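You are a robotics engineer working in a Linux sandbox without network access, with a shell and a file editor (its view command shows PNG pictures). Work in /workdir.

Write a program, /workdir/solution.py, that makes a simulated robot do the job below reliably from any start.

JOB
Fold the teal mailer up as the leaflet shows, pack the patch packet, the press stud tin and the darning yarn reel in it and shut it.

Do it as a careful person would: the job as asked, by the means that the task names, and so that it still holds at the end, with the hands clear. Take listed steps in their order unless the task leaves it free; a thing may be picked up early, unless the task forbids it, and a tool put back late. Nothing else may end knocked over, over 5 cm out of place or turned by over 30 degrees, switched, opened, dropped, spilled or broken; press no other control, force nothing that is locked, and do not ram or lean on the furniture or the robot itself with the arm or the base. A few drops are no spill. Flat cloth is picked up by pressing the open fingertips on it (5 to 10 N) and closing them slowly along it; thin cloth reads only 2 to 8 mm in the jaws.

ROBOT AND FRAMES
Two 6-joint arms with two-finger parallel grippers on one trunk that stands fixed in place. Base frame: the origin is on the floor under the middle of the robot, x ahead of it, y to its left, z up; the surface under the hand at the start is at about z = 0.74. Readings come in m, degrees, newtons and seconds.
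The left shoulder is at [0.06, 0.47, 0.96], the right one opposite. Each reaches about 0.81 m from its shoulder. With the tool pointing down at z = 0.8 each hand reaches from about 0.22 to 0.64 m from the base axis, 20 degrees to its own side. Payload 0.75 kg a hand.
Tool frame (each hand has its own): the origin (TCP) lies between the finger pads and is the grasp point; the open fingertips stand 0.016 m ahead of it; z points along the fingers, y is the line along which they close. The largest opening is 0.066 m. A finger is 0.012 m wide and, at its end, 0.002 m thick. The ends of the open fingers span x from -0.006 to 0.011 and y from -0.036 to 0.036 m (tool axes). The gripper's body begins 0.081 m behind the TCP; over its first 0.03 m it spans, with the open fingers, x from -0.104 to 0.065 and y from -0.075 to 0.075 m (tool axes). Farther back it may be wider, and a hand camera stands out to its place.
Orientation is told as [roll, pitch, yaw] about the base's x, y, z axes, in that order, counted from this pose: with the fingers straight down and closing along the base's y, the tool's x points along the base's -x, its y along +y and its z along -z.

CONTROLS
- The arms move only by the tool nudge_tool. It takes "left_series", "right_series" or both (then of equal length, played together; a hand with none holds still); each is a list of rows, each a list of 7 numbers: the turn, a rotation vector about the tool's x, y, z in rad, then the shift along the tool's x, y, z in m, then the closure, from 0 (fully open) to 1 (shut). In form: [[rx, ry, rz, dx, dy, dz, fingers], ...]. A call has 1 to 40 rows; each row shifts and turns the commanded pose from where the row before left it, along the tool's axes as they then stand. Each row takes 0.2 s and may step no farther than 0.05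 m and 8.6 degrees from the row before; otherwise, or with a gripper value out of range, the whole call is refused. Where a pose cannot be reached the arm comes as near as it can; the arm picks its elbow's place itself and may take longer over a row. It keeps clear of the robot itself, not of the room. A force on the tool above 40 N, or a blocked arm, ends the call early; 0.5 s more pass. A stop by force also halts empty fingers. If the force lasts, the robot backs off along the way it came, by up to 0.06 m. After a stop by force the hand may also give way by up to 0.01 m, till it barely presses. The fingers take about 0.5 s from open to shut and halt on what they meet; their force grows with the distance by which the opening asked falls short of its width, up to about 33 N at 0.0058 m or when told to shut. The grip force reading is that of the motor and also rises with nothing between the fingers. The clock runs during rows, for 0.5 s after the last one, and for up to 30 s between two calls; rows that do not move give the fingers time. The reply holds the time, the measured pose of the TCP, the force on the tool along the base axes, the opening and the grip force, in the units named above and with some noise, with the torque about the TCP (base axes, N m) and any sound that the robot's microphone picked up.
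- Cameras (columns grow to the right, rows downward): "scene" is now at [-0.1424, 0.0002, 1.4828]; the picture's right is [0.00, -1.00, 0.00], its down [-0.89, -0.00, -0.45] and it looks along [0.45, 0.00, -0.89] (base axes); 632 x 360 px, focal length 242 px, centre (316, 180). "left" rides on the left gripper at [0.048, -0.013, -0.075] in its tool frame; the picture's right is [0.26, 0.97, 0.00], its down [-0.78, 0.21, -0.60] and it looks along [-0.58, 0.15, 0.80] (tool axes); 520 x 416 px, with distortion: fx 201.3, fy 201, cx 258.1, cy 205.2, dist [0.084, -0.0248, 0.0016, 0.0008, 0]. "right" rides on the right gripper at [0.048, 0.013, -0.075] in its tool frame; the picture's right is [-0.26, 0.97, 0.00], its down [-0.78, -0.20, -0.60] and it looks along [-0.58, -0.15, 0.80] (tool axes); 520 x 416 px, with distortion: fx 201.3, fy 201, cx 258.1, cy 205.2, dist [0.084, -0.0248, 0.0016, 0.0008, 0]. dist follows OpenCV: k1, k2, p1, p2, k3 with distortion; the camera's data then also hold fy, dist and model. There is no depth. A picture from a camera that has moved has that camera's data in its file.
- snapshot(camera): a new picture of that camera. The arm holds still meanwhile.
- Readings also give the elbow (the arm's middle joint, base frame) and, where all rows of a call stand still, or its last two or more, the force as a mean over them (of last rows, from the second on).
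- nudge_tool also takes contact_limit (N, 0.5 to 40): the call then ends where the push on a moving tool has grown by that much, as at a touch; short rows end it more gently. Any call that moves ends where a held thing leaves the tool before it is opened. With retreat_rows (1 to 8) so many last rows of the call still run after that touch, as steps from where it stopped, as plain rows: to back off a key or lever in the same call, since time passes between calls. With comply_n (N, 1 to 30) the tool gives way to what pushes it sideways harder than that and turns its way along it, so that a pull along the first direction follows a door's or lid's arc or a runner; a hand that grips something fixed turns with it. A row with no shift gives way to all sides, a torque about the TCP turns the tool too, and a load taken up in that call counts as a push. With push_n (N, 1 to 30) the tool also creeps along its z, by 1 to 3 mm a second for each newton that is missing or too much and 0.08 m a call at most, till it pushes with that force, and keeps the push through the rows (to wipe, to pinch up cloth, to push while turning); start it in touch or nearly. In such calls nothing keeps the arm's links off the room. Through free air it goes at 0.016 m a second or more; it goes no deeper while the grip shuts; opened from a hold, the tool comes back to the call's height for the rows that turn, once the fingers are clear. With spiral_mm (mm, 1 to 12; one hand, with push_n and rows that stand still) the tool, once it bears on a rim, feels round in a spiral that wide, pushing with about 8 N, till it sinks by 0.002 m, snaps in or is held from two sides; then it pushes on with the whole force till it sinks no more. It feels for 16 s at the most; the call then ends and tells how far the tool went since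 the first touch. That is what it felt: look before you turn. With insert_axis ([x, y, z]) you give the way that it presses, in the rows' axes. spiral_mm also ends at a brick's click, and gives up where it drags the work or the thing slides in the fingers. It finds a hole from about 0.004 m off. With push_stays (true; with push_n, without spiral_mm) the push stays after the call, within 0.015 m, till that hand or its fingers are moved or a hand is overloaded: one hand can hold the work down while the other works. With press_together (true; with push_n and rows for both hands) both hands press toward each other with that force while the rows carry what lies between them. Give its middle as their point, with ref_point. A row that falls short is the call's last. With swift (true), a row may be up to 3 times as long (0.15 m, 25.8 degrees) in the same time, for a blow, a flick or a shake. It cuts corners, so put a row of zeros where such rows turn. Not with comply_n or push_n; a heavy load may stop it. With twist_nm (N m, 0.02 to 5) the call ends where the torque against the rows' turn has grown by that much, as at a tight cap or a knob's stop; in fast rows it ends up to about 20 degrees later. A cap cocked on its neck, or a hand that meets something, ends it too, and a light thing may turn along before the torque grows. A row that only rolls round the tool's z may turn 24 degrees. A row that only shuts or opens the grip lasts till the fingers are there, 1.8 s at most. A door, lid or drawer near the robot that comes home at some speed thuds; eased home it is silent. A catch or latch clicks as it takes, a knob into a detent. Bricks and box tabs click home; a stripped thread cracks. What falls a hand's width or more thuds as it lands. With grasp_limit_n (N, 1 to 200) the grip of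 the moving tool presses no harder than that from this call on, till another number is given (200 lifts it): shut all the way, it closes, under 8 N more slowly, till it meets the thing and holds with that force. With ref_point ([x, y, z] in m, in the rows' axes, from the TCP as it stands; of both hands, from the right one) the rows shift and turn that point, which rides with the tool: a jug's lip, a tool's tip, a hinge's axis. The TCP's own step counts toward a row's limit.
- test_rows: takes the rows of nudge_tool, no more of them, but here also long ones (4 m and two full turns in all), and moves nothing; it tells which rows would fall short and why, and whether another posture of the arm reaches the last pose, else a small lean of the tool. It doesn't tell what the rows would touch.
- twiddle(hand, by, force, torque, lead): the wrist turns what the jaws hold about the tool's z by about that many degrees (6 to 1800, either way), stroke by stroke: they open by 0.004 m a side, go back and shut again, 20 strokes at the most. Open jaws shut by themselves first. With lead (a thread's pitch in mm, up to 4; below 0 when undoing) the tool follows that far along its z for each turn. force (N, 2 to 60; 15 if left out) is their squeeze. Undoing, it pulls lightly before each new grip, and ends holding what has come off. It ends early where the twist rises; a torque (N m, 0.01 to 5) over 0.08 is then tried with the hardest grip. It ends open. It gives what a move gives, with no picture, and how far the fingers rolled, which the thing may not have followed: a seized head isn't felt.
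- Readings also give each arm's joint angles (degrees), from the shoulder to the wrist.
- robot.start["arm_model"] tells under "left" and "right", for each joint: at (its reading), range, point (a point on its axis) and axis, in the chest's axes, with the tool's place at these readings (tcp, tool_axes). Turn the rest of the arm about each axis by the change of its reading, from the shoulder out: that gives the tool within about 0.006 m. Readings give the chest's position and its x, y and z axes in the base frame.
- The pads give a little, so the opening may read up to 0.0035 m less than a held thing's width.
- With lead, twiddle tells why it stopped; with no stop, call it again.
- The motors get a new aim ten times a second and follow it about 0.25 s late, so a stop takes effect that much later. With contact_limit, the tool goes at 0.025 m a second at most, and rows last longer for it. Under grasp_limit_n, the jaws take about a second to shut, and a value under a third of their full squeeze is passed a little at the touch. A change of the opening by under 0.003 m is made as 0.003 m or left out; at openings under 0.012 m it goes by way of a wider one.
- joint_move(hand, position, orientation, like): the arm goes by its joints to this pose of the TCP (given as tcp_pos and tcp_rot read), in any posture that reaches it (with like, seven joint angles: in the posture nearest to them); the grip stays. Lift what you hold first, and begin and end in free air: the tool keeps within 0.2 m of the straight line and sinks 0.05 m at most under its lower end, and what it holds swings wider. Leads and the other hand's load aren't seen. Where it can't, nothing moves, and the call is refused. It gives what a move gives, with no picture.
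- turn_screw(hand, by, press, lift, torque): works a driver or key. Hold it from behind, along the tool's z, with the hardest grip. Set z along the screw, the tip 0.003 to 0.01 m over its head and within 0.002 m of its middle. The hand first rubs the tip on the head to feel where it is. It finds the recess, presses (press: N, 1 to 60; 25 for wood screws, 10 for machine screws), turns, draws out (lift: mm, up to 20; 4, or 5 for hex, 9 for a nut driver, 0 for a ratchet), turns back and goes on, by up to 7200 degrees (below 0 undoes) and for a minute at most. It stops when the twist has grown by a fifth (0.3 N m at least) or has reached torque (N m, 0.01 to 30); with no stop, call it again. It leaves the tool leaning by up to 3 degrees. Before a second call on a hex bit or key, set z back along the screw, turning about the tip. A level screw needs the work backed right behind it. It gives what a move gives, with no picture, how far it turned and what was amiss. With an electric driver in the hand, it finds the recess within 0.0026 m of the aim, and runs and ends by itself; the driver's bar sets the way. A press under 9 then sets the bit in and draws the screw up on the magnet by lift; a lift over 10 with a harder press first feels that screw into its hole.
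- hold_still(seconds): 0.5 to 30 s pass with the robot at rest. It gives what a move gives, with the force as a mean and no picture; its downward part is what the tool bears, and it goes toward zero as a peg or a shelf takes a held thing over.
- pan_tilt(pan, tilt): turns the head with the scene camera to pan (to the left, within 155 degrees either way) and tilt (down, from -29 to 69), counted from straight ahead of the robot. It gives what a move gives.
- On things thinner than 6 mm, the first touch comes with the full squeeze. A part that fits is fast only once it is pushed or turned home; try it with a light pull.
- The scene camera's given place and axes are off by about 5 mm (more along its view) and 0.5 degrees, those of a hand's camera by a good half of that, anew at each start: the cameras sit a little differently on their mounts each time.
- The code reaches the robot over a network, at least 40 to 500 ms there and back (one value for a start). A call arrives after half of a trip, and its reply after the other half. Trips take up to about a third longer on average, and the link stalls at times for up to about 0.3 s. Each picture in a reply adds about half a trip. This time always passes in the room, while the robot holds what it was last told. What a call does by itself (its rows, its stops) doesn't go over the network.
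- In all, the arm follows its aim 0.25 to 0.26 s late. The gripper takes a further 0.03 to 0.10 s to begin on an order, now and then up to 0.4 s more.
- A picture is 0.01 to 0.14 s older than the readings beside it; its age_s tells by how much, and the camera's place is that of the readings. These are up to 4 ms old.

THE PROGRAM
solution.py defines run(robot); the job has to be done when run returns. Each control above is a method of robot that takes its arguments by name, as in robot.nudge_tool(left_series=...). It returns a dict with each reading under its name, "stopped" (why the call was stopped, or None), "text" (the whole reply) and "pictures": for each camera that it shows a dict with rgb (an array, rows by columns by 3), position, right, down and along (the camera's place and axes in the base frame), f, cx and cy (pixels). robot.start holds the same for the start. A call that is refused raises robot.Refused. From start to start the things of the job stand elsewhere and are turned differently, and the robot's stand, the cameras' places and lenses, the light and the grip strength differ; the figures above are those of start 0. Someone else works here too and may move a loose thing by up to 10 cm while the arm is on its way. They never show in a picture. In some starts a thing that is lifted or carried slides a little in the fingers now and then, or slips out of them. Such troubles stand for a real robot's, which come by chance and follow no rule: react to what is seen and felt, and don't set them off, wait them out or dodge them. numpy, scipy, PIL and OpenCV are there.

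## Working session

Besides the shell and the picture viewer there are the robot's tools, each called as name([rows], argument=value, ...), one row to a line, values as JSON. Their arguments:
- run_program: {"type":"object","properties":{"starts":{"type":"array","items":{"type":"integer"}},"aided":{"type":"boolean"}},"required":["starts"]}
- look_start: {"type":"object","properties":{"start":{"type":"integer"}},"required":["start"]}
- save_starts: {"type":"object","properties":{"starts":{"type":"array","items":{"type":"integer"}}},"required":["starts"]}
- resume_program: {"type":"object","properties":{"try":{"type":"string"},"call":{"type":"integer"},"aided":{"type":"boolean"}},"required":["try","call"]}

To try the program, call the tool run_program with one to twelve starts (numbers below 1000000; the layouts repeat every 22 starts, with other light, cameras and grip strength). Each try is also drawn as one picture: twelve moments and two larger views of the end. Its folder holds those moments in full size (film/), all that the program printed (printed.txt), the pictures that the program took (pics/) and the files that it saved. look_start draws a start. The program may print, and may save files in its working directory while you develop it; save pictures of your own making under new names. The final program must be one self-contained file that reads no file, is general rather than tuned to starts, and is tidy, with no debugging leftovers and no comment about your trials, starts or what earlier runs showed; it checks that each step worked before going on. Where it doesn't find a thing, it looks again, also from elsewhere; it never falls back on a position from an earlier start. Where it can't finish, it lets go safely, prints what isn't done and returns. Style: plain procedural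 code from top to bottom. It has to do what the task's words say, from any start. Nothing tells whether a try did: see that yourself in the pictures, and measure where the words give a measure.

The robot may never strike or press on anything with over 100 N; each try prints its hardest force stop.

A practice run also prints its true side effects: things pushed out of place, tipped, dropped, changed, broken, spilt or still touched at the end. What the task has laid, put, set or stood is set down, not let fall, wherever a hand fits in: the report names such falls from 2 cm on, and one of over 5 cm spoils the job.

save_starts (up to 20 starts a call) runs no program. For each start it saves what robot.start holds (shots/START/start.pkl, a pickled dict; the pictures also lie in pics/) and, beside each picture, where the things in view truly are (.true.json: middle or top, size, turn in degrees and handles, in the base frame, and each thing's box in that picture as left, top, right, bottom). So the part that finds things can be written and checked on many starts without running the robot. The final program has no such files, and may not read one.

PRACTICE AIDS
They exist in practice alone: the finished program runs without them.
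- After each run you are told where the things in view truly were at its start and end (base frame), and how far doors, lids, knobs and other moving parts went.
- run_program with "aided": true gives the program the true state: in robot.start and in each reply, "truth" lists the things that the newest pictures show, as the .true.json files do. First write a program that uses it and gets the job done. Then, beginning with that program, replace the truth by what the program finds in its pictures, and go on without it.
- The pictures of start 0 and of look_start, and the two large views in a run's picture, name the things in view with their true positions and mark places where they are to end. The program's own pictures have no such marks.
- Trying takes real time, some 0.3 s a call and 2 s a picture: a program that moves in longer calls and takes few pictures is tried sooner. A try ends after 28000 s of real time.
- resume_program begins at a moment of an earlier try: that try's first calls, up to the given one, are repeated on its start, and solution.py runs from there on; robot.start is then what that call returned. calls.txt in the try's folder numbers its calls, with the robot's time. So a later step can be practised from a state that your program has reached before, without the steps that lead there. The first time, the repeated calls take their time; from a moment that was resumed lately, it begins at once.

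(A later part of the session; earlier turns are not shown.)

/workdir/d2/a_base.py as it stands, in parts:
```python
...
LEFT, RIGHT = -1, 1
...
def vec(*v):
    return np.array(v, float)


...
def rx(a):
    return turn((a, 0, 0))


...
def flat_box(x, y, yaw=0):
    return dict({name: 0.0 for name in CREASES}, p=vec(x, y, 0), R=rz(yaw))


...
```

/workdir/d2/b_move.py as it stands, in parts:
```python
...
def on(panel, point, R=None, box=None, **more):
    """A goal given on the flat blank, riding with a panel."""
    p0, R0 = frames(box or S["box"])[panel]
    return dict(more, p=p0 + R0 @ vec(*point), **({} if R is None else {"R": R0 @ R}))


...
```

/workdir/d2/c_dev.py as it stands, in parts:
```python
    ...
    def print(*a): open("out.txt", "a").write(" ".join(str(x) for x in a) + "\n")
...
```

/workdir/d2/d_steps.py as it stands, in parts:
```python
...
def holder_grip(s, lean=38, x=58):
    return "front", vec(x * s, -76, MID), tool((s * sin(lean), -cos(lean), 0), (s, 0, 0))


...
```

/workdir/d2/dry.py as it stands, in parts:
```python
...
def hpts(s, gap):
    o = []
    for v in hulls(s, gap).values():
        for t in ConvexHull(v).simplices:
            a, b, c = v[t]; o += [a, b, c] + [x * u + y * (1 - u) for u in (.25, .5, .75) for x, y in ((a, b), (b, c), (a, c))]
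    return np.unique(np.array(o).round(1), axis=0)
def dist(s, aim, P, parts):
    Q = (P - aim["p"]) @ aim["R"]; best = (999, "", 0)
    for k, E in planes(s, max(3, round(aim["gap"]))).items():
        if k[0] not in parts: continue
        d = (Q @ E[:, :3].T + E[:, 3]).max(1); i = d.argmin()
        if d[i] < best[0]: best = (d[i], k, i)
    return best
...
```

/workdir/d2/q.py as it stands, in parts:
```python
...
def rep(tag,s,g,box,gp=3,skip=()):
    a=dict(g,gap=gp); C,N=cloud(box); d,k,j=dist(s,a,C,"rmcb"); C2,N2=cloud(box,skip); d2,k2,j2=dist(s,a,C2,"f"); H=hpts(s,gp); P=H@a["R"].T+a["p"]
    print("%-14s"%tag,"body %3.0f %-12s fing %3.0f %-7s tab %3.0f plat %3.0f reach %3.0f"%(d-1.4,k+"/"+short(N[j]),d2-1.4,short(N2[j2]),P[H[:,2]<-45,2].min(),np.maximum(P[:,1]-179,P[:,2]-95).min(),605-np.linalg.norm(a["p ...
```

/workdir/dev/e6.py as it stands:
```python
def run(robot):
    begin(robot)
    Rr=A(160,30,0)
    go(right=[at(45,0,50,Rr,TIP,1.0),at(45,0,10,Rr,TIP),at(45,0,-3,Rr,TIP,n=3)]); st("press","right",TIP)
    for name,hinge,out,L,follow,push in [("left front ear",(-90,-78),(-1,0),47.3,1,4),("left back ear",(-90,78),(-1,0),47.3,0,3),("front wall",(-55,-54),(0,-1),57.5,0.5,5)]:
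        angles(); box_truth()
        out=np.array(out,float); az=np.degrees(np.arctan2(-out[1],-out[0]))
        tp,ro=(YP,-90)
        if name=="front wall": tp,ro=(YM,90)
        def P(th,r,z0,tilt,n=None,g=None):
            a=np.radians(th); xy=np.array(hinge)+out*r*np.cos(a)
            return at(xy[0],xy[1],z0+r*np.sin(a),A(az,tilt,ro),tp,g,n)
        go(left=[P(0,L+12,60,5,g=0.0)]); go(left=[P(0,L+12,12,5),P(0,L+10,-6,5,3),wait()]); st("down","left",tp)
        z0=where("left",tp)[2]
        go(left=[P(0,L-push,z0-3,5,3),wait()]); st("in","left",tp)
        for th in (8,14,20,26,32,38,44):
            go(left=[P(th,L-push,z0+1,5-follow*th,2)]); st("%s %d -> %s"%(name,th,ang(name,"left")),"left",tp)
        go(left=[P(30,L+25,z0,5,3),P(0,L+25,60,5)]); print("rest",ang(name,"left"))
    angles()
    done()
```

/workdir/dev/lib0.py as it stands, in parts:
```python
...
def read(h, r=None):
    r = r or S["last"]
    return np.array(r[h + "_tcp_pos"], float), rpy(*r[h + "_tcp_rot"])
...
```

```bash
cd /workdir && cat d2/c_dev.py d2/d_steps.py d2/r5.py
```

```text
import pickle, sys
np.set_printoptions(precision=1, suppress=True, linewidth=200)
DRY = "dry" in globals()
if not DRY:
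    def print(*a): open("out.txt", "a").write(" ".join(str(x) for x in a) + "\n")
    def dev_check(tracks, shapes): pass
LOG = []; HIST = {}
KEEP = ("command", "joints", "aim", "heading", "hold", "box", "cal", "lag", "items", "edge", "head", "work")
def dev_after():
    if DRY: return
    for l in S["reply"]["text"].split("\n"):
        if l and not l.startswith(("t:", "left_", "right_", "chest", "head pan", "left joints", "right joints")): print("   >>", l)
def mark(name):
    if DRY: print("==", name, round(S["reply"]["t"])); return
    HIST[name] = pickle.dumps({k: S[k] for k in KEEP if k in S}); pickle.dump(HIST, open("state.pkl", "wb")); pickle.dump(LOG, open("log.pkl", "wb"))
    print("== MARK", name, "t", S["reply"]["t"])
def resume(robot, run, name):
    import glob
    begin_dev(robot); HIST.update(pickle.load(open(glob.glob("/workdir/runs/" + run + "*")[0] + "/state.pkl", "rb"))); S.update(pickle.loads(HIST[name]))
TRUE = {"front wall": ("front", (0, -82.75)), "back wall": ("back", (0, 82.9)), "lid": ("lid", (0, 164.1)), "tuck flap": ("tuck", (0, 242))}
for _s in HAND:
    for _a, _b, _c in (("front ear", "front ear", (113.6, -81.6)), ("back ear", "back ear", (113.6, 81.6)), ("outer wall", "outer", (122.4, 0)), ("wall top", "top", (154.8, 0)), ("inner wall", "inner", (186.5, 0)), ("lid wing", "wing", (103.4, 165))):
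        TRUE[side(_s, _a)] = (side(_s, _b), (_s * _c[0], _c[1]))
def true_box(truth, box):
    T = {t["name"].replace("teal mailer ", ""): t for t in truth}; box = dict(box); pts = []
    for k, (name, c) in TRUE.items():
        if k in T: box[name] = T[k]["now"]; pts.append((name, vec(*c, MID), to_table(T[k]["centre"])))
    if "teal mailer" in T: pts.append(("base", vec(0, 0, MID), to_table(T["teal mailer"]["centre"])))
    if len(pts) < 3: return box
    F = frames(dict(box, p=np.zeros(3), R=EYE)); A = np.array([F[n][0] + F[n][1] @ c for n, c, _ in pts]); B = np.array([p for _, _, p in pts])
    x = least_squares(lambda x: np.r_[(A @ turn(x[3:]).T + x[:3] - B).ravel(), (x[3:] - turn_of(box["R"])) * 0.02], np.r_[box["p"], turn_of(box["R"])], loss="soft_l1", f_scale=0.5).x
    return dict(box, p=x[:3], R=turn(x[3:]), seen=[n for n, _, _ in pts])
def short(n): return n.replace("left ", "L").replace("right ", "R").replace("front ear", "fe").replace("back ear", "be")
def peek(tag="", cams=("scene",), adopt=False):
    if DRY: return S["box"]
    box = S.get("truebox", S.get("box") or flat_box(0, 350)); seen = set()
    for c in cams:
        r = S["robot"].snapshot(camera=c); box = true_box(r["truth"], box); seen |= set(box.pop("seen", []))
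        LOG.append(dict(tag=tag, cam=c, pic=r["pictures"][c], truth=r["truth"], reply={k: v for k, v in S["reply"].items() if k not in ("pictures", "arm_model")}, state={k: S[k] for k in KEEP if k in S and k in ("box",)}, hold=dict(S["hold"]), true=box))
        for t in r["truth"]:
            if t["name"] in ("patch packet", "press stud tin", "darning yarn reel"): S.setdefault("trueitems", {})[t["name"]] = (to_table(t["centre"]), t["yaw"], t["tilt"])
    S["truebox"] = box
    print(tag, "#%d" % (len(LOG) - 1), "t", round(S["reply"]["t"]), "p", box["p"], "r", turn_of(box["R"]), " ".join("%s=%.0f%s" % (short(k), box[k], "" if k in seen else "?") for k in CREASES if abs(box[k]) > 1.5))
    for s, hold in S["hold"].items():
        p0, R0 = frames(box)[hold[0]]; p, R = tip_pose(s)
        print("     hold", HAND[s], hold[0], "dp", R0.T @ (p - p0) - hold[1], "dr", turn_of(R0.T @ R @ hold[2].T), "gap %.1f" % gap(s), "err", p - S["aim"][s]["p"], "F", (TO_TABLE @ S["reply"][HAND[s] + "_ft_force"]).round())
    if adopt: S["box"] = dict(box)
    return box
def joint_error(s, q):
    p, R, points, axes = chain(s, q); d = S["cal"][s].copy(); w = points[3] - shoulder(s)
    d[1] += 4 * (np.hypot(w[0], w[1]) / 1000 - 0.45); d[2] -= 0.9 * (sin(q[1] + q[2]) - 0.85); d[4] -= 1.5 * np.hypot(R[0, 2], R[1, 2]) * cos(q[3])
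    return d
def begin_dev(robot):
    S["cal"] = {LEFT: vec(-1.1, 0, -0.2, 3.5, 0, 1.1), RIGHT: vec(-0.7, 0.5, -0.6, 1.7, 0.9, 1.0)}
    S["lag"] = {s: np.array([[-0.15, -0.7, -0.2, 0.0, -0.25, -0.25], [0.2, 1.55, 0.6, 0.4, 0.3, 0.3]]) for s in HAND}
    begin(robot)
def start_from(robot, run, name):
    resume(robot, run, name)
    if DRY: robot.nudge_tool(left_series=[0]); S["reply"] = robot.r


# ---------------------------------------------------------------- steps

NO_PUSH = np.zeros(3)
FLAT = tool((0, 0, 1), (0, 1, 0))


def parked(s):
    return dict(p=vec(300 * s, 330, 240), R=tool((0.15 * s, 0, 1), (0.6 * s, -0.8, 0)), push=NO_PUSH, wrist=1)


def drag(x, y, yaw):
    def spots(box, z, **more):
        return {s: on("base", (70 * s, 0, z), tool((0.3 * s, -0.05, 1), (0.6 * s, -0.8, 0)), box=box, **more) for s in HAND}
    old, new = S["box"], flat_box(x, y, yaw)
    stages = [spots(old, 50, gap=0), spots(old, 10), spots(old, 1, rows=2), spots(old, 1, rows=2, push=-6 * UP)]
    move({s: [g[s] for g in stages] for s in HAND})
    move({s: [g, {}] for s, g in spots(new, 1).items()}, step=10)
    S["box"] = new
    move({s: [spots(new, 3, rows=2, push=NO_PUSH)[s], spots(new, 50)[s]] for s in HAND})


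def lid_grip(s):
    return "lid", vec(64 * s, 154, MID), tool((s * cos(20), sin(20), 0), (0, -1, 0))


def pinch(s, grip, via=(), distance=70, opening=66):
    goal = on(*grip)
    move({s: [*via, backed(goal, distance, gap=opening), goal]})
    move({s: [dict(gap=0, rows=4), dict(rows=2)]})
    S["hold"][s] = grip


def let_go(s, distance=70, opening=45, then=()):
    S["hold"].pop(s)
    move({s: [dict(gap=opening, rows=3, push=NO_PUSH), {}, backed(S["aim"][s], distance, gap=opening, push=NO_PUSH), *then]})


def seesaw():
    flat = S["box"]
    R = tool((0.3, 0.42, 1), (0, 1, 0))
    press = lambda z, **more: on("base", (35, -103, z), R, box=flat, **more)
    raised = tipped(flat, (0, 222 - flat["p"][1], 0), (28, 0, 0))
    ready = backed(on(*lid_grip(LEFT), box=raised), 90, gap=66, wrist=1)
    move({RIGHT: [on("base", (110, 20, 100)), on("base", (60, -40, 100), R, wrist=1), press(25), press(4, rows=3), press(-12, rows=5)],
          LEFT: [on("base", (-150, 60, 150)), ready]})
    S["box"] = raised
    peek("seesaw", adopt=True)
    pinch(LEFT, lid_grip(LEFT))
    peek("pinched")
    move({RIGHT: [press(10, rows=3), on("base", (45, -95, 50), box=flat), on("base", (130, -60, 190), box=flat), parked(RIGHT)]})


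def note_hold(s):
    panel = S["hold"][s][0]
    p0, R0 = frames(S["box"])[panel]
    p, R = tip_pose(s)
    local = R0.T @ (p - p0)
    S["hold"][s] = (panel, vec(local[0], local[1], MID), S["hold"][s][2])


def holder_grip(s, lean=38, x=58):
    return "front", vec(x * s, -76, MID), tool((s * sin(lean), -cos(lean), 0), (s, 0, 0))


def swap(s):
    """The free hand s takes the front wall and the other lets it go."""
    grip = holder_grip(s)
    pinch(s, grip, via=[dict(backed(on(*grip), 110), wrist=1)], distance=60, opening=36)
    move({s: [dict(push=-3 * UP, rows=2)]})
    let_go(-s, 70, opening=30, then=[dict(p=on("base", (-200 * s, -60, 170))["p"])])
    peek("swapped", ("scene", HAND[s]), adopt=True)
    note_hold(s)


def walls():
    home = flat_box(0, 378)
    pitched = lambda y, z, a, x=0, **k: dict(home, p=vec(x, y, z), R=rx(-a), **k)
    follow(tipped(home, (0, -110, 0), (22, 0, 0), (-10, -70, 34)), pitched(325, 145, 0, -30), pitched(345, 200, 25, -30))
    peek("shown", ("scene", "left"), adopt=True)
    note_hold(LEFT)
    grip = holder_grip(RIGHT, 10, 68)
    pinch(RIGHT, grip, via=[dict(backed(on(*grip), 70), p=vec(170, 250, 320), wrist=1)])
    peek("both", ("scene", "right"), adopt=True)
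    for s in HAND:
        note_hold(s)
    mark("both")
    follow(pitched(360, 160, 32, -20, front=6, back=50), pitched(378, 110, 43, front=10, back=120), pitched(378, 110, 43, front=10, back=154))
    peek("back", ("scene",))
    S["reply"] = S["robot"].hold_still(seconds=5)
    peek("back", ("scene", "right"))
    follow(pitched(378, 80, 25, front=40, back=90), pitched(378, 25, 5, front=80, back=88), dict(home, p=vec(0, 378, 5), front=89, back=88))
    peek("89", adopt=True)
    for s in HAND:
        note_hold(s)
    follow(dict(home, front=89, back=88), push={RIGHT: (0, 0, -3)})
    peek("down")
    let_go(LEFT, 80, opening=60)
    peek("free", ("scene", "left"), adopt=True)
    mark("walls")


def finger(point, R, opening, other, **more):
    """A goal that puts one fingertip at a point of the mailer, with the second finger toward the side given."""
    half = R[:, 1] * np.sign(R[:, 1] @ other) * opening / 2
    return on("base", vec(*point) + half, R, gap=opening, **more)


def ear(s, wall):
    """Pushes an ear round its crease with one finger and squeezes it toward its wall."""
    f = 1 if wall == "back" else -1
    name = side(s, wall + " ear")
    R = tool((s * sin(62), -0.06, cos(62)), (0, 0, -1))
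    at = lambda x, y, opening, **more: finger((s * x, f * y, 33), R, opening, (0, f, 0), **more)
    ready = at(124, 72, 0)
    move({s: [dict(ready, p=ready["p"] + vec(70 * s, 0, 45), wrist=1), ready, at(124, 56, 0), at(120, 38, 0), at(108, 26, 10), at(92, 20, 30),
              at(75, 22, 40), at(62, 30, 32), at(58, 42, 15, rows=2)]})
    S["reply"] = S["robot"].hold_still(seconds=3.5)
    peek("pushed " + name, ("scene", HAND[s]))
    S["box"][name] = 96
    move({s: [at(60, 25, 40), at(80, 15, 50), at(105, 15, 50), dict(p=at(105, 15, 50)["p"] + vec(85 * s, 0, 45))]})
    peek("free", ("scene", HAND[s]), adopt=True)


def side_wall(s):
    """Lifts a side panel, curls it over the ears and squeezes its tabs into their slots."""
    level = dict(S["box"])
    rolled = dict(tipped(level, (-93.3 * s, 0, 0), (0, -14 * s, 0)), **{side(-s, "outer"): 14})
    def lean(a):
        forward = np.interp(a, (8, 40), (28, 0))
        return ry(s * a) @ rx(forward) @ tool((0, 0, 1), (0, -1, 0))
    at = lambda x, z, a, opening, **more: dict(finger((s * x, np.interp(z, (30, 80), (2, -12)), z), lean(a), opening, (s, 0, 0), **more))
    ready, under = at(250, 50, 55, 0, wrist=1), at(185, 38, 55, 0)
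    arc = [at(165, 62, 48, 0), at(135, 80, 30, 0), at(100, 87, 10, 20), at(66, 76, 0, 44), at(56, 60, 0, 44), at(56, 40, 0, 43), at(57, 24, 0, 42), at(72, 20, 0, 26), at(83, 20, 0, 14)]
    shut = at(86.5, 20, 0, 7, rows=3)
    move({s: [dict(ready, p=ready["p"] + vec(0, 0, 60))]})
    follow(rolled)
    move({s: [ready, under]})
    peek("under", ("scene", HAND[s]))
    follow(level, push={-s: (0, 0, -3)})
    for i, goal in enumerate(arc):
        move({s: [goal]}, step=12)
        peek("arc%d" % i, ("scene", HAND[s]) if i in (3, 6) else ("scene",))
    move({s: [shut, dict(rows=3)]})
    peek("shut", ("scene", HAND[s]))
    print("gap", gap(s))
    S["box"].update({side(s, n): 90 for n in ("outer", "top", "inner")})
    move({s: [dict(gap=30, rows=3), backed(S["aim"][s], 70, gap=30)]})
    peek("free", ("scene", HAND[s]), adopt=True)
def run(robot):
    begin_dev(robot)
    S["box"] = flat_box(22, 371, -2)
    move({s: [parked(s)] for s in HAND})
    robot.pan_tilt(pan=0, tilt=52)
    peek("start", adopt=True)
    drag(0, 295, 0); peek("drag", adopt=True)
    drag(0, 290, 1); peek("drag", adopt=True)
    seesaw()
    mark("lid")
    walls()
    ear(LEFT, "back")
    ear(LEFT, "front")
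    mark("lears")
    swap(LEFT)
    mark("swap")
    ear(RIGHT, "back")
    ear(RIGHT, "front")
    mark("ears")
    side_wall(RIGHT)
    mark("right")
```

```bash
cd /workdir && cat d2/dry.py d2/q.py d2/t1.py mk.sh o.sh sh.py; ls runs; ls shots/0 shots/0/pics; ls dev
```

```text
# dry run: python3 d2/dry.py  (runs solution.py on a perfect fake robot, prints clearances per move)
import sys, functools, pickle
from scipy.spatial import ConvexHull
dry = True
exec(open(sys.argv[1] if len(sys.argv) > 1 else '/workdir/solution.py').read())
def boxpts(x, y, z): return [(a, b, c) for a in x for b in y for c in z]
def hulls(s, gap):
    g = gap / 2; H = {}
    for t, k in ((1, "f+"), (-1, "f-")):
        H[k] = boxpts((-6, 6), (t * g, t * (g + 2)), (16,)) + boxpts((-22, 24), (t * g, t * (g + 19)), (-47,)) + boxpts((-22, 28), (t * g, t * (g + 23)), (-58,)) + boxpts((-22, 20), (t * g, t * (g + 23)), (-81,))
    H["rail"] = boxpts((-24, 20), (-75, 75), (-81, -111)); H["motor"] = boxpts((-28, 28), (-32, 32), (-111, -222)); y = 15 * s
    H["cam"] = boxpts((42, 65), (y - 12, y + 12), (-73, -97)) + boxpts((20,), (y - 5, y + 5), (-90, -98))
    H["bump"] = [(x, y, z) for y in (-21, 21) for x, z in ((-63, -114), (-102, -96), (-111, -117), (-73, -140), (-30, -114), (-30, -135))]
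    return {k: np.array(v, float) - [0, 0, 16] for k, v in H.items()}
def _samp(P, d=7):
    P = np.array(P, float); out = []
    for a, b in zip(P, np.roll(P, -1, 0)):
        k = max(1, int(np.linalg.norm(b - a) / 4)); out += [a + (b - a) * i / k for i in range(k)]
    out += [(x, y) for x in np.arange(P[:, 0].min() + 2, P[:, 0].max(), d) for y in np.arange(P[:, 1].min() + 2, P[:, 1].max(), d) if cv2.pointPolygonTest(P.astype(np.float32), (x, y), False) > 0]
    return np.c_[np.array(out), np.full(len(out), 1.4)]
SAMP = {k: _samp(v[3]) for k, v in PANELS.items()}
@functools.lru_cache(None)
def planes(s, gap): return {k: np.unique(ConvexHull(v).equations.round(4), axis=0) for k, v in hulls(s, gap).items()}
@functools.lru_cache(None)
def hpts(s, gap):
    o = []
    for v in hulls(s, gap).values():
        for t in ConvexHull(v).simplices:
            a, b, c = v[t]; o += [a, b, c] + [x * u + y * (1 - u) for u in (.25, .5, .75) for x, y in ((a, b), (b, c), (a, c))]
    return np.unique(np.array(o).round(1), axis=0)
def dist(s, aim, P, parts):
    Q = (P - aim["p"]) @ aim["R"]; best = (999, "", 0)
    for k, E in planes(s, max(3, round(aim["gap"]))).items():
        if k[0] not in parts: continue
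        d = (Q @ E[:, :3].T + E[:, 3]).max(1); i = d.argmin()
        if d[i] < best[0]: best = (d[i], k, i)
    return best
FRAMES = []
def dev_check(tracks, shapes):
    n = max(len(t) for t in tracks.values()); W = {}; qs = dict(S["joints"])
    def note(k, v, what=""):
        if k not in W or v < W[k][0]: W[k] = (v, what)
    for i in range(n):
        box = shapes[i] if shapes else S.get("box") or flat_box(0, 350); F = frames(box)
        C = np.vstack([SAMP[k] @ F[k][1].T + F[k][0] for k in PANELS]); N = np.concatenate([[k] * len(SAMP[k]) for k in PANELS])
        aims = {s: tracks[s][min(i, len(tracks[s]) - 1)] if s in tracks else S["aim"][s] for s in HAND}
        pts = {s: hpts(s, max(3, round(a["gap"]))) @ a["R"].T + a["p"] for s, a in aims.items()}
        FRAMES.append((box, aims))
        if shapes: note("boxz", C[:, 2].min() - 1.4, short(N[C[:, 2].argmin()]))
        note("hands", min(dist(LEFT, aims[LEFT], pts[RIGHT], "frmcb")[0], dist(RIGHT, aims[RIGHT], pts[LEFT], "frmcb")[0]), "@%d" % i)
        for s in tracks:
            h = HAND[s][0].upper(); a = aims[s]; P = pts[s]; body = hpts(s, max(3, round(a["gap"])))[:, 2] < -45
            d, k, j = dist(s, a, C, "rmcb"); note(h + "body", d - 1.4, "%s/%s@%d" % (k, short(N[j]), i))
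            m = N != (S["hold"][s][0] if s in S["hold"] else "")
            d, k, j = dist(s, a, C[m], "f"); note(h + "fing", d - 1.4, "%s@%d" % (short(N[m][j]), i))
            note(h + "table", P[body, 2].min()); note(h + "plat", np.maximum(P[:, 1] - 179, P[:, 2] - 95).min())
            q = ik(s, a["p"], a["R"], qs[s]); note(h + "jump", 25 - abs(q - qs[s]).max(), "@%d" % i); qs[s] = q
            mg = np.minimum(JOINT_HIGH - q, q - JOINT_LOW); note(h + "joint", mg.min(), "q%d=%d@%d" % (mg.argmin(), q[mg.argmin()], i)); note(h + "q4", abs(q[4]))
            note(h + "reach", 605 - np.linalg.norm(a["p"] - WRIST * a["R"][:, 2] - shoulder(s)))
    lim = dict(boxz=-1, hands=25, body=18, fing=4, table=25, plat=20, jump=3, joint=8, q4=12, reach=25)
    import inspect; fr = [f for f in inspect.stack() if f.function not in ("dev_check", "move", "follow", "<module>")][0]
    bad = " ".join("%s=%.0f%s" % (k, v, "(" + w + ")" if w else "") for k, (v, w) in W.items() if v < lim[k if k in lim else k[1:]])
    if bad: print("  f%d-%d %s:%d" % (len(FRAMES) - n, len(FRAMES) - 1, fr.function, fr.lineno), bad)
class Fake:
    class Refused(Exception): pass
    def __init__(self):
        self.start = pickle.load(open('/workdir/shots/6/start.pkl', 'rb')); self.r = dict(self.start)
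    def nudge_tool(self, left_series=None, right_series=None, **kw):
        self.r = dict(self.r, t=self.r["t"] + 0.2 * len(left_series or right_series) + 0.8, stopped=None, text="")
        for s in HAND:
            q = S["joints"][s] - joint_error(s, S["joints"][s]); p, R = fk(s, q); h = HAND[s]
            self.r[h + "_tcp_pos"] = TO_TABLE.T @ (p - TIP * R[:, 2] + TABLE_Z * UP) / 1000
            self.r[h + "_tcp_rot"] = Rotation.from_matrix(TO_TABLE.T @ R @ np.diag([-1., 1, -1])).as_euler("xyz", degrees=True)
            self.r[h + "_joint angles"] = np.insert(q, 2, 0); self.r[h + "_finger_gap"] = max(S["aim"][s]["gap"], 2.2) / 1000
        return self.r
    def pan_tilt(self, **kw): return self.r
    def hold_still(self, seconds): return self.r
def draw(idx, name='/workdir/v/a.png'):
    rows = []
    for i in idx:
        box, aims = FRAMES[i]; F = frames(box); row = []
        for V in (np.array([[1, 0, 0], [0, -1, 0]]), np.array([[1, 0, 0], [0, 0, -1]]), np.array([[0, 1, 0], [0, 0, -1]])):
            im = np.full((300, 480, 3), 255, np.uint8); f = lambda P: (((P - [0, 375, 0]) @ V.T) * 0.8 + [240, 170 if V[1, 1] else 290]).astype(np.int32)
            for k, v in PANELS.items(): cv2.polylines(im, [f(np.c_[v[3], np.full(len(v[3]), 1.4)] @ F[k][1].T + F[k][0])], True, (120, 120, 0))
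            for s, a in aims.items():
                for P in hulls(s, a["gap"]).values(): cv2.polylines(im, [cv2.convexHull(f(P @ a["R"].T + a["p"]))], True, (0, 0, 200) if s > 0 else (200, 0, 0))
            cv2.putText(im, str(i), (3, 15), 0, 0.5, (0, 0, 0)); row.append(im)
        rows.append(np.hstack(row))
    cv2.imwrite(name, np.vstack(rows))
run(Fake())
if len(sys.argv) > 2: draw([int(a) for a in sys.argv[2:]])
import sys
src=open('/workdir/d2/dry.py').read().split('class Fake')[0].replace("exec(open(sys.argv[1] if len(sys.argv) > 1 else '/workdir/solution.py').read())","exec(''.join(open('/workdir/d2/%s.py'%f).read() for f in ('a_base','b_move','c_dev','d_steps')))")
exec(src)
def cloud(box,skip=()):
    F=frames(box); ks=[k for k in PANELS if k not in skip]
    return np.vstack([SAMP[k]@F[k][1].T+F[k][0] for k in ks]),np.concatenate([[k]*len(SAMP[k]) for k in ks])
def rep(tag,s,g,box,gp=3,skip=()):
    a=dict(g,gap=gp); C,N=cloud(box); d,k,j=dist(s,a,C,"rmcb"); C2,N2=cloud(box,skip); d2,k2,j2=dist(s,a,C2,"f"); H=hpts(s,gp); P=H@a["R"].T+a["p"]
    print("%-14s"%tag,"body %3.0f %-12s fing %3.0f %-7s tab %3.0f plat %3.0f reach %3.0f"%(d-1.4,k+"/"+short(N[j]),d2-1.4,short(N2[j2]),P[H[:,2]<-45,2].min(),np.maximum(P[:,1]-179,P[:,2]-95).min(),605-np.linalg.norm(a["p"]-WRIST*a["R"][:,2]-shoulder(s))),*[q[3:].round().astype(int) for q in postures(s,a["p"],a["R"])])
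exec(open('/workdir/d2/q.py').read())
home=flat_box(0,375); fl=flat_box(0,294)
St=[("seesaw",tipped(fl,(0,-72,0),(28,0,0))),("level",dict(home,p=vec(0,375,110))),("shown",tipped(home,(0,170,0),(-25,0,0),(0,0,105))),("35/30",dict(home,p=vec(0,375,50),R=rx(-10),front=35,back=30)),("60",dict(home,front=60,back=60)),("b108",dict(home,front=60,back=108,lid=5)),("f108",dict(home,front=108,back=80)),("90",dict(home,front=90,back=90))]
for be,cam in ((0,-1),(10,-1),(15,1)):
    print("L",be,cam)
    for n,b in St: rep(n,LEFT,on("lid",(-68,170,MID),tool((-cos(be),sin(be),0),(0,cam,0)),box=b),b,skip=("lid","left wing"))
for ga,cam in ((25,1),(40,1),(30,-1)):
    print("R",ga,cam)
    for n,b in St[2:]: rep(n,RIGHT,on("front",(35,-72,MID),tool((sin(ga),-cos(ga),0),(cam,0,0)),box=b),b,skip=("front","right front ear"))
cat d2/a_base.py d2/b_move.py d2/c_dev.py d2/d_steps.py d2/$1.py > solution.py
cat $(ls -d runs/${2:-*}* | tail -1)/out.txt | tail -n ${1:-100} | cut -c1-230
import sys,glob,os,cv2,numpy as np
# usage: sh.py run name1 name2 ... (prefixes in pics/; or film:NN) ; cols via c=N, scale s=
a=sys.argv[1:]; run=sorted(glob.glob('runs/'+a[0]+'*'))[-1]; cols=3; sc=1.0; fs=[]
allp=sorted(glob.glob(run+'/pics/*.png'))
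for x in a[1:]:
    if x.startswith('c='): cols=int(x[2:])
    elif x.startswith('s='): sc=float(x[2:])
    elif x.startswith('film:'): fs+=sorted(glob.glob(run+'/film/'+x[5:]+'*'))
    elif x.startswith('#'):
        fs+=eval('allp[3:]['+x[1:]+']') if ':' in x else [allp[3:][int(x[1:])]]
    else: fs+=sorted(glob.glob(run+'/pics/'+x+'*.png'))
ims=[]
for f in fs:
    im=cv2.imread(f)
    if 'scene' in f or 'film' in f:
        h,w=im.shape[:2]; cx=w//2; cy=int(h*0.46); hw=int(w*0.2); hh=int(hw*0.8); im=im[cy-hh:cy+hh,cx-hw:cx+hw]
    else: im=im[::-1,::-1]
    im=cv2.resize(im,(int(520*sc),int(416*sc)),interpolation=cv2.INTER_CUBIC)
    im=(255*(im/255.)**0.8).astype(np.uint8)
    cv2.putText(im,os.path.basename(f)[:-4],(4,16),0,0.55,(0,255,255),2); ims.append(im)
cols=min(cols,len(ims))
while len(ims)%cols: ims.append(ims[0]*0)
cv2.imwrite('v/a.png',np.vstack([np.hstack(ims[i:i+cols]) for i in range(0,len(ims),cols)]))
002_start1
003_start6
004_start6
004_start9
005_start6
006_start6
007_start6
008_start6
009_start6
010_start6
010_start9
011_start6
012_start6
013_start6
014_start6
015_start6
016_start6
017_start6
018_start6
019_start6
shots/0:
pics
start.pkl

shots/0/pics:
000_left.json
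000_left.png
000_left.true.json
000_right.json
000_right.png
000_right.true.json
000_scene.json
000_scene.png
000_scene.true.json
armerr.py
chk.py
e1.py
e10.py
e11.py
e2.py
e3.py
e4.py
e5.py
e6.py
e7.py
e8.py
e9.py
edge.py
fits.pkl
flatfit.py
fric.py
gap.py
geo.py
half.py
lib0.py
lib1.py
ovg.py
p1.py
p2.py
p3.py
p4.py
plat.py
rect.py
steps.py
stiff.py
stiff2.py
```

View /workdir/start0/pics/000_scene.png

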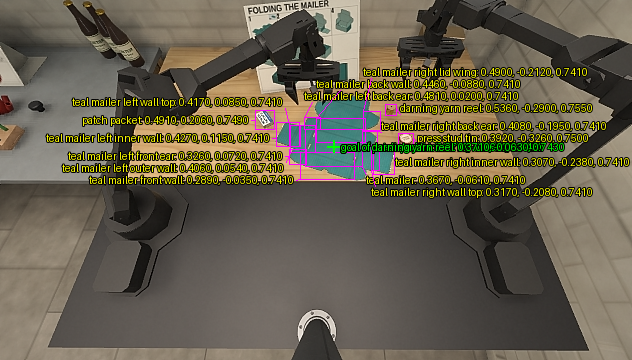

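```bash
cd /workdir && sed -i 's/def holder_grip(s, lean=38, x=58):/def holder_grip(s, lean=38, x=30):/' d2/d_steps.py && sed -i 's/forward = np.interp(a, (8, 40), (28, 0))/forward = np.interp(a, (25, 50), (28, 0))/' d2/d_steps.py && sh mk.sh r5 && python3 d2/dry.py solution.py
```

```text
  f9-27 drag:405 Lfing=-2(base@16) Rfing=-2(base@16)
  f28-37 drag:406 Lfing=-3(base@3) Rfing=-3(base@5)
  f38-41 drag:408 Lfing=-1(base@0) Rfing=-2(base@0)
  f42-48 drag:405 Lfing=-2(base@4) Rfing=-2(base@4)
  f49-50 drag:406 Lfing=-2(base@0) Rfing=-1(base@0)
  f51-54 drag:408 Lfing=-1(base@0) Rfing=-2(base@0)
  f55-93 seesaw:433 Rfing=-5(front@38) Rtable=24 Rplat=3
  f98-103 pinch:418 Lfing=0(Lwing@3)
  f104-135 seesaw:439 Rbody=6(cam/base@0) Rplat=3
== lid 36
  f136-147 walls:467 boxz=-3(front) Lfing=0(Lwing@10) Ljoint=4(q1=63@11)
  f171-176 pinch:418 Rfing=0(Rfe@3)
== both 47
  f177-200 walls:476 Lbody=5(cam/Linner@23) Lfing=0(Lwing@16) Ljoint=4(q1=63@0) Rfing=0(Rfe@11)
  f201-215 walls:480 Lbody=10(cam/Linner@0) Lfing=0(Lwing@6) Rfing=0(Rfe@6)
  f216-216 walls:484 Lfing=0(Lwing@0) Rfing=0(Rfe@0)
== walls 59
  f225-240 ear:504 Lbody=6(rail/Lwing@15) Lfing=-7(Lbe@11) Ltable=17
  f241-247 ear:509 Lbody=8(rail/Lwing@0) Lfing=-5(Lbe@0) Ltable=17
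  f248-264 ear:504 Lbody=10(cam/Linner@11) Lfing=-5(Lfe@12) Ltable=17 Ljoint=0(q5=-169@8)
  f265-271 ear:509 Lbody=11(cam/Linner@0) Lfing=-5(Lfe@0) Ltable=17 Ljoint=7(q5=-163@2)
== lears 72
  f272-282 pinch:417 hands=1(@10) Lfing=-0(Lfe@10)
  f283-288 pinch:418 hands=1(@0) Lfing=-0(Lfe@0)
  f289-290 swap:458 hands=1(@0) Lfing=-0(Lfe@0)
  f291-303 let_go:424 hands=1(@0) Rfing=4(front@0)
== swap 82
  f304-325 ear:504 Rbody=6(rail/Rwing@21) Rfing=-7(Rbe@17) Rtable=17
  f326-332 ear:509 Rbody=8(rail/Rwing@0) Rfing=-6(Rbe@0) Rtable=17
  f333-349 ear:504 Rbody=10(cam/Rinner@12) Rfing=-5(Rfe@12) Rtable=17 Rjoint=0(q5=-169@8)
  f350-356 ear:509 Rbody=11(cam/Rinner@0) Rfing=-5(Rfe@0) Rtable=17 Rjoint=7(q5=-163@2)
== ears 95
  f369-371 side_wall:525 Lfing=-0(Lfe@0)
  f378-380 side_wall:528 Lfing=-0(Lfe@1)
  f384-387 side_wall:530 Rjump=0(@3) Rq4=3
  f388-390 side_wall:530 Rjump=-51(@0) Rq4=10
  f393-394 side_wall:530 hands=19(@1)
  f395-396 side_wall:530 hands=19(@0)
  f397-398 side_wall:530 hands=21(@0) Rbody=18(bump/lid@1)
  f399-399 side_wall:530 Rbody=17(bump/Rwing@0)
  f400-400 side_wall:530 Rbody=17(bump/Rwing@0) Rfing=1(Rfe@0)
  f401-406 side_wall:532 Rbody=17(bump/Rwing@0) Rfing=-3(Rfe@2)
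gap 7.0
  f407-412 side_wall:536 Rbody=17(bump/Rwing@0) Rfing=1(Rfe@0)
== right 119
```

```bash
cd /workdir && sed -i 's/forward = np.interp(a, (25, 50), (28, 0))/forward = np.interp(a, (0, 10, 30), (28, 14, 0))/' d2/d_steps.py && cat > d2/t2.py <<'E'
exec(open('/workdir/d2/q.py').read())
home=dict(flat_box(0,378),front=89,back=88,lid=5); b=dict(home,**{"left front ear":96,"left back ear":96})
def hd(a,b):
    P={s:hpts(s,max(3,g["gap"]))@g["R"].T+g["p"] for s,g in ((LEFT,a),(RIGHT,b))}
    return min(dist(LEFT,a,P[RIGHT],"frmcb")[0],dist(RIGHT,b,P[LEFT],"frmcb")[0])
for lr,xr in ((10,68),(18,66),(25,64),(32,60)):
  for ll,xl in ((38,26),(45,20),(30,35)):
    R=on(*holder_grip(RIGHT,lr,xr),box=b,gap=3); L=on(*holder_grip(LEFT,ll,xl),box=b,gap=36)
    print(lr,xr,ll,xl,"hands %.0f"%hd(L,R),end=" "); rep("L",LEFT,L,b,36,skip=("front",))
pitched = lambda y, z, a, x=0, **k: dict(flat_box(0,378), p=vec(x, y, z), R=rx(-a), **k)
for lr,xr in ((10,68),(18,66),(25,64),(32,60)):
  for bx in (pitched(345,200,25,-30),pitched(360, 160, 32, -20, front=6, back=50),pitched(378, 110, 43, front=10, back=154),home):
    rep("R%d"%lr,RIGHT,on(*holder_grip(RIGHT,lr,xr),box=bx),bx,skip=("front","right front ear"))
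E
python3 d2/t2.py
```

```text
10 68 38 26 hands -1 L              body  24 cam/front    fing   2 Lfe     tab  53 plat  68 reach 198 [  75   23 -108] [-105  -23   72]
10 68 45 20 hands 8 L              body  21 cam/front    fing  -4 Lfe     tab  40 plat  68 reach 207 [  96   27 -129] [-84 -27  51]
10 68 30 35 hands -8 L              body  30 rail/tuck    fing   5 Lfe     tab  59 plat  67 reach 187 [ 47  24 -79] [-133  -24  101]
18 66 38 26 hands 15 L              body  24 cam/front    fing   2 Lfe     tab  53 plat  68 reach 198 [  75   23 -108] [-105  -23   72]
18 66 45 20 hands 25 L              body  21 cam/front    fing  -4 Lfe     tab  40 plat  68 reach 207 [  96   27 -129] [-84 -27  51]
18 66 30 35 hands 5 L              body  30 rail/tuck    fing   5 Lfe     tab  59 plat  67 reach 187 [ 47  24 -79] [-133  -24  101]
25 64 38 26 hands 31 L              body  24 cam/front    fing   2 Lfe     tab  53 plat  68 reach 198 [  75   23 -108] [-105  -23   72]
25 64 45 20 hands 40 L              body  21 cam/front    fing  -4 Lfe     tab  40 plat  68 reach 207 [  96   27 -129] [-84 -27  51]
25 64 30 35 hands 21 L              body  30 rail/tuck    fing   5 Lfe     tab  59 plat  67 reach 187 [ 47  24 -79] [-133  -24  101]
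32 60 38 26 hands 45 L              body  24 cam/front    fing   2 Lfe     tab  53 plat  68 reach 198 [  75   23 -108] [-105  -23   72]
32 60 45 20 hands 55 L              body  21 cam/front    fing  -4 Lfe     tab  40 plat  68 reach 207 [  96   27 -129] [-84 -27  51]
32 60 30 35 hands 35 L              body  30 rail/tuck    fing   5 Lfe     tab  59 plat  67 reach 187 [ 47  24 -79] [-133  -24  101]
R10            body  48 cam/Rfe      fing  18 base    tab 204 plat 109 reach 197 [-76  65  32] [ 104  -65 -148]
R10            body  48 cam/Rfe      fing  18 base    tab 201 plat 106 reach 198 [-65  54  24] [ 115  -54 -156]
R10            body  21 rail/tuck    fing  18 base    tab 194 plat  99 reach 198 [-46  43   7] [ 134  -43 -173]
R10            body  30 rail/tuck    fing  18 base    tab  69 plat  67 reach 157 [  8  41 -41] [-172  -41  139]
R18            body  42 cam/Rfe      fing  16 base    tab 202 plat 107 reach 223 [-83  57  37] [  97  -57 -143]
R18            body  42 cam/Rfe      fing  16 base    tab 197 plat 102 reach 224 [-72  45  30] [ 108  -45 -150]
R18            body  24 rail/tuck    fing  16 base    tab 189 plat  94 reach 223 [-51  32  10] [ 129  -32 -170]
R18            body  30 rail/tuck    fing  16 base    tab  65 plat  67 reach 179 [ 19  32 -53] [-161  -32  127]
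R25            body  37 cam/Rfe      fing  15 base    tab 199 plat 104 reach 245 [-92  50  44] [  88  -50 -136]
R25            body  37 cam/Rfe      fing  15 base    tab 193 plat  98 reach 245 [-82  37  37] [  98  -37 -143]
R25            body  27 rail/tuck    fing  15 base    tab 184 plat  89 reach 242 [-58  22  15] [ 122  -22 -165]
R25            body  30 rail/tuck    fing  15 base    tab  62 plat  67 reach 197 [ 36  26 -71] [-144  -26  109]
R32            body  31 cam/Rfe      fing  15 base    tab 196 plat 101 reach 263 [-103   44   52] [  77  -44 -128]
R32            body  31 cam/Rfe      fing  15 base    tab 188 plat  93 reach 262 [-96  30  49] [  84  -30 -131]
R32            body  29 rail/tuck    fing  15 base    tab 178 plat  83 reach 258 [-75  12  31] [ 105  -12 -149]
R32            body  31 cam/Rfe      fing  15 base    tab  58 plat  68 reach 211 [ 59  23 -94] [-121  -23   86]
```

```bash
cd /workdir && sed -i 's/def holder_grip(s, lean=38, x=30):/def holder_grip(s, lean=37, x=25):/; s/holder_grip(RIGHT, 10, 68)/holder_grip(RIGHT, 21, 64)/' d2/d_steps.py && sh mk.sh r5 && python3 d2/dry.py solution.py | tail -28
```

```text
== walls 60
  f226-241 ear:504 Lbody=6(rail/Lwing@15) Lfing=-7(Lbe@11) Ltable=17
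  f242-248 ear:509 Lbody=8(rail/Lwing@0) Lfing=-5(Lbe@0) Ltable=17
  f249-265 ear:504 Lbody=10(cam/Linner@11) Lfing=-5(Lfe@12) Ltable=17 Ljoint=0(q5=-169@8)
  f266-272 ear:509 Lbody=11(cam/Linner@0) Lfing=-5(Lfe@0) Ltable=17 Ljoint=7(q5=-163@2)
== lears 72
  f273-284 pinch:417 hands=17(@11) Lfing=4(Lfe@11)
  f285-290 pinch:418 hands=17(@0) Lfing=0(front@3)
  f291-292 swap:458 hands=17(@0) Lfing=4(Lfe@0)
  f293-305 let_go:424 hands=17(@0) Rfing=4(Rfe@0)
== swap 82
  f306-325 ear:504 Rbody=6(rail/Rwing@19) Rfing=-7(Rbe@15) Rtable=17
  f326-332 ear:509 Rbody=8(rail/Rwing@0) Rfing=-6(Rbe@0) Rtable=17
  f333-349 ear:504 Rbody=10(cam/Rinner@12) Rfing=-5(Rfe@12) Rtable=17 Rjoint=0(q5=-169@8)
  f350-356 ear:509 Rbody=11(cam/Rinner@0) Rfing=-5(Rfe@0) Rtable=17 Rjoint=7(q5=-163@2)
== ears 95
  f369-371 side_wall:525 Lfing=4(Lfe@1)
  f378-380 side_wall:528 Lfing=4(Lfe@0)
  f391-393 side_wall:530 hands=21(@2)
  f394-395 side_wall:530 hands=12(@1)
  f396-397 side_wall:530 hands=12(@0)
  f398-399 side_wall:530 hands=16(@0) Rbody=18(bump/lid@1)
  f400-400 side_wall:530 Rbody=17(bump/Rwing@0)
  f401-401 side_wall:530 Rbody=17(bump/Rwing@0) Rfing=1(Rfe@0)
  f402-407 side_wall:532 Rbody=17(bump/Rwing@0) Rfing=-3(Rfe@2)
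gap 7.0
  f408-413 side_wall:536 hands=22(@4) Rbody=17(bump/Rwing@0) Rfing=1(Rfe@0)
== right 119
```

run_program(starts=[6], aided=true)

```text
start 6: the program ran to its end; ended at 157 s after 102 calls; force stops 0; side effects: mk box front is still touched; mk box right inner is still touched; picture: runs/020_start6/film.png
truly, at the start (base frame, m): teal mailer middle [0.371, -0.022, 0.741], turned -92.0 degrees; patch packet middle [0.523, 0.274, 0.749], turned 18.0 degrees; teal mailer inside top [0.375, -0.022, 0.743], turned -92.0 degrees; press stud tin middle [0.378, -0.311, 0.75], turned -125.0 degrees; darning yarn reel middle [0.505, -0.221, 0.755], turned -123.0 degrees; teal mailer right front ear middle [0.286, -0.133, 0.741], turned to -0.0 degrees (shut 90.0, open 0.0); teal mailer right outer wall middle [0.367, -0.144, 0.741], turned to -0.0 degrees (shut 90.0, open 0.0); teal mailer right wall top middle [0.367, -0.176, 0.741], turned to 0.0 degrees (shut 90.0, open 0.0); teal mailer right inner wall middle [0.366, -0.208, 0.741], turned to 0.0 degrees (shut 90.0, open 0.0); teal mailer left outer wall middle [0.375, 0.101, 0.741], turned to -0.0 degrees (shut 90.0, open 0.0); teal mailer left front ear middle [0.293, 0.094, 0.741], turned to -0.0 degrees (shut 90.0, open 0.0); teal mailer left wall top middle [0.376, 0.133, 0.741], turned to 0.0 degrees (shut 90.0, open 0.0); teal mailer right back ear middle [0.449, -0.138, 0.741], turned to 0.0 degrees (shut 90.0, open 0.0); teal mailer front wall middle [0.288, -0.019, 0.741], turned to 0.0 degrees (shut 90.0, open 0.0); teal mailer left inner wall middle [0.377, 0.165, 0.741], turned to 0.0 degrees (shut 90.0, open 0.0); teal mailer left back ear middle [0.456, 0.09,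 0.741], turned to 0.0 degrees (shut 90.0, open 0.0)
truly, at the end (base frame, m): teal mailer middle [0.38, -0.008, 0.741], turned -95.0 degrees; teal mailer inside top [0.384, -0.008, 0.743], turned -95.0 degrees; press stud tin middle [0.378, -0.311, 0.75], turned -125.0 degrees; darning yarn reel middle [0.505, -0.221, 0.755], turned -123.0 degrees; teal mailer front wall middle [0.323, -0.003, 0.77], turned to 82.4 degrees (shut 90.0, open 0.0); teal mailer right inner wall middle [0.372, -0.105, 0.809], turned to 73.5 degrees (shut 90.0, open 0.0); teal mailer left front ear middle [0.354, 0.084, 0.772], turned to 92.6 degrees (shut 90.0, open 0.0); teal mailer right wall top middle [0.369, -0.131, 0.795], turned to 24.7 degrees (shut 90.0, open 0.0); teal mailer right front ear middle [0.338, -0.094, 0.772], turned to 92.1 degrees (shut 90.0, open 0.0); teal mailer right outer wall middle [0.371, -0.116, 0.767], turned to 58.9 degrees (shut 90.0, open 0.0); teal mailer left outer wall middle [0.391, 0.114, 0.742], turned to 0.5 degrees (shut 90.0, open 0.0); teal mailer left back ear middle [0.428, 0.077, 0.775], turned to 93.3 degrees (shut 90.0, open 0.0); teal mailer right lid wing middle [0.458, -0.118, 0.848], turned to 1.1 degrees (shut 90.0, open 0.0); teal mailer back wall middle [0.443, -0.013, 0.769], turned to 71.4 degrees (shut 90.0, open 0.0); teal mailer lid middle [0.467, -0.016, 0.847], turned to 2.4 degrees (shut 90.0, open 0.0); teal mailer left inner wall middle [0.397, 0.178, 0.743], turned to 0.2 degrees (shut 90.0, open 0.0)
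truly, parts that move: teal mailer right front ear turns from 90 (shut) to 0 (open) degrees: -0 at the start, -0.5 to 155.8 on the way, 92.1 at the end; teal mailer right outer wall turns from 90 (shut) to 0 (open) degrees: -0 at the start, -1.1 to 94.4 on the way, 58.9 at the end; teal mailer right wall top turns from 90 (shut) to 0 (open) degrees: 0 at the start, 0 to 64.6 on the way, 24.7 at the end; teal mailer right inner wall turns from 90 (shut) to 0 (open) degrees: 0 at the start, 0 to 123.6 on the way, 73.5 at the end; teal mailer left outer wall turns from 90 (shut) to 0 (open) degrees: -0 at the start, -1.1 to 12.8 on the way, 0.5 at the end; teal mailer left front ear turns from 90 (shut) to 0 (open) degrees: -0 at the start, -0 to 160.5 on the way, 92.6 at the end; teal mailer left wall top turns from 90 (shut) to 0 (open) degrees: 0 at the start, 0 to 0.1 on the way, 0.1 at the end; teal mailer right back ear turns from 90 (shut) to 0 (open) degrees: 0 at the start, -1.2 to 160.2 on the way, 102.2 at the end
```

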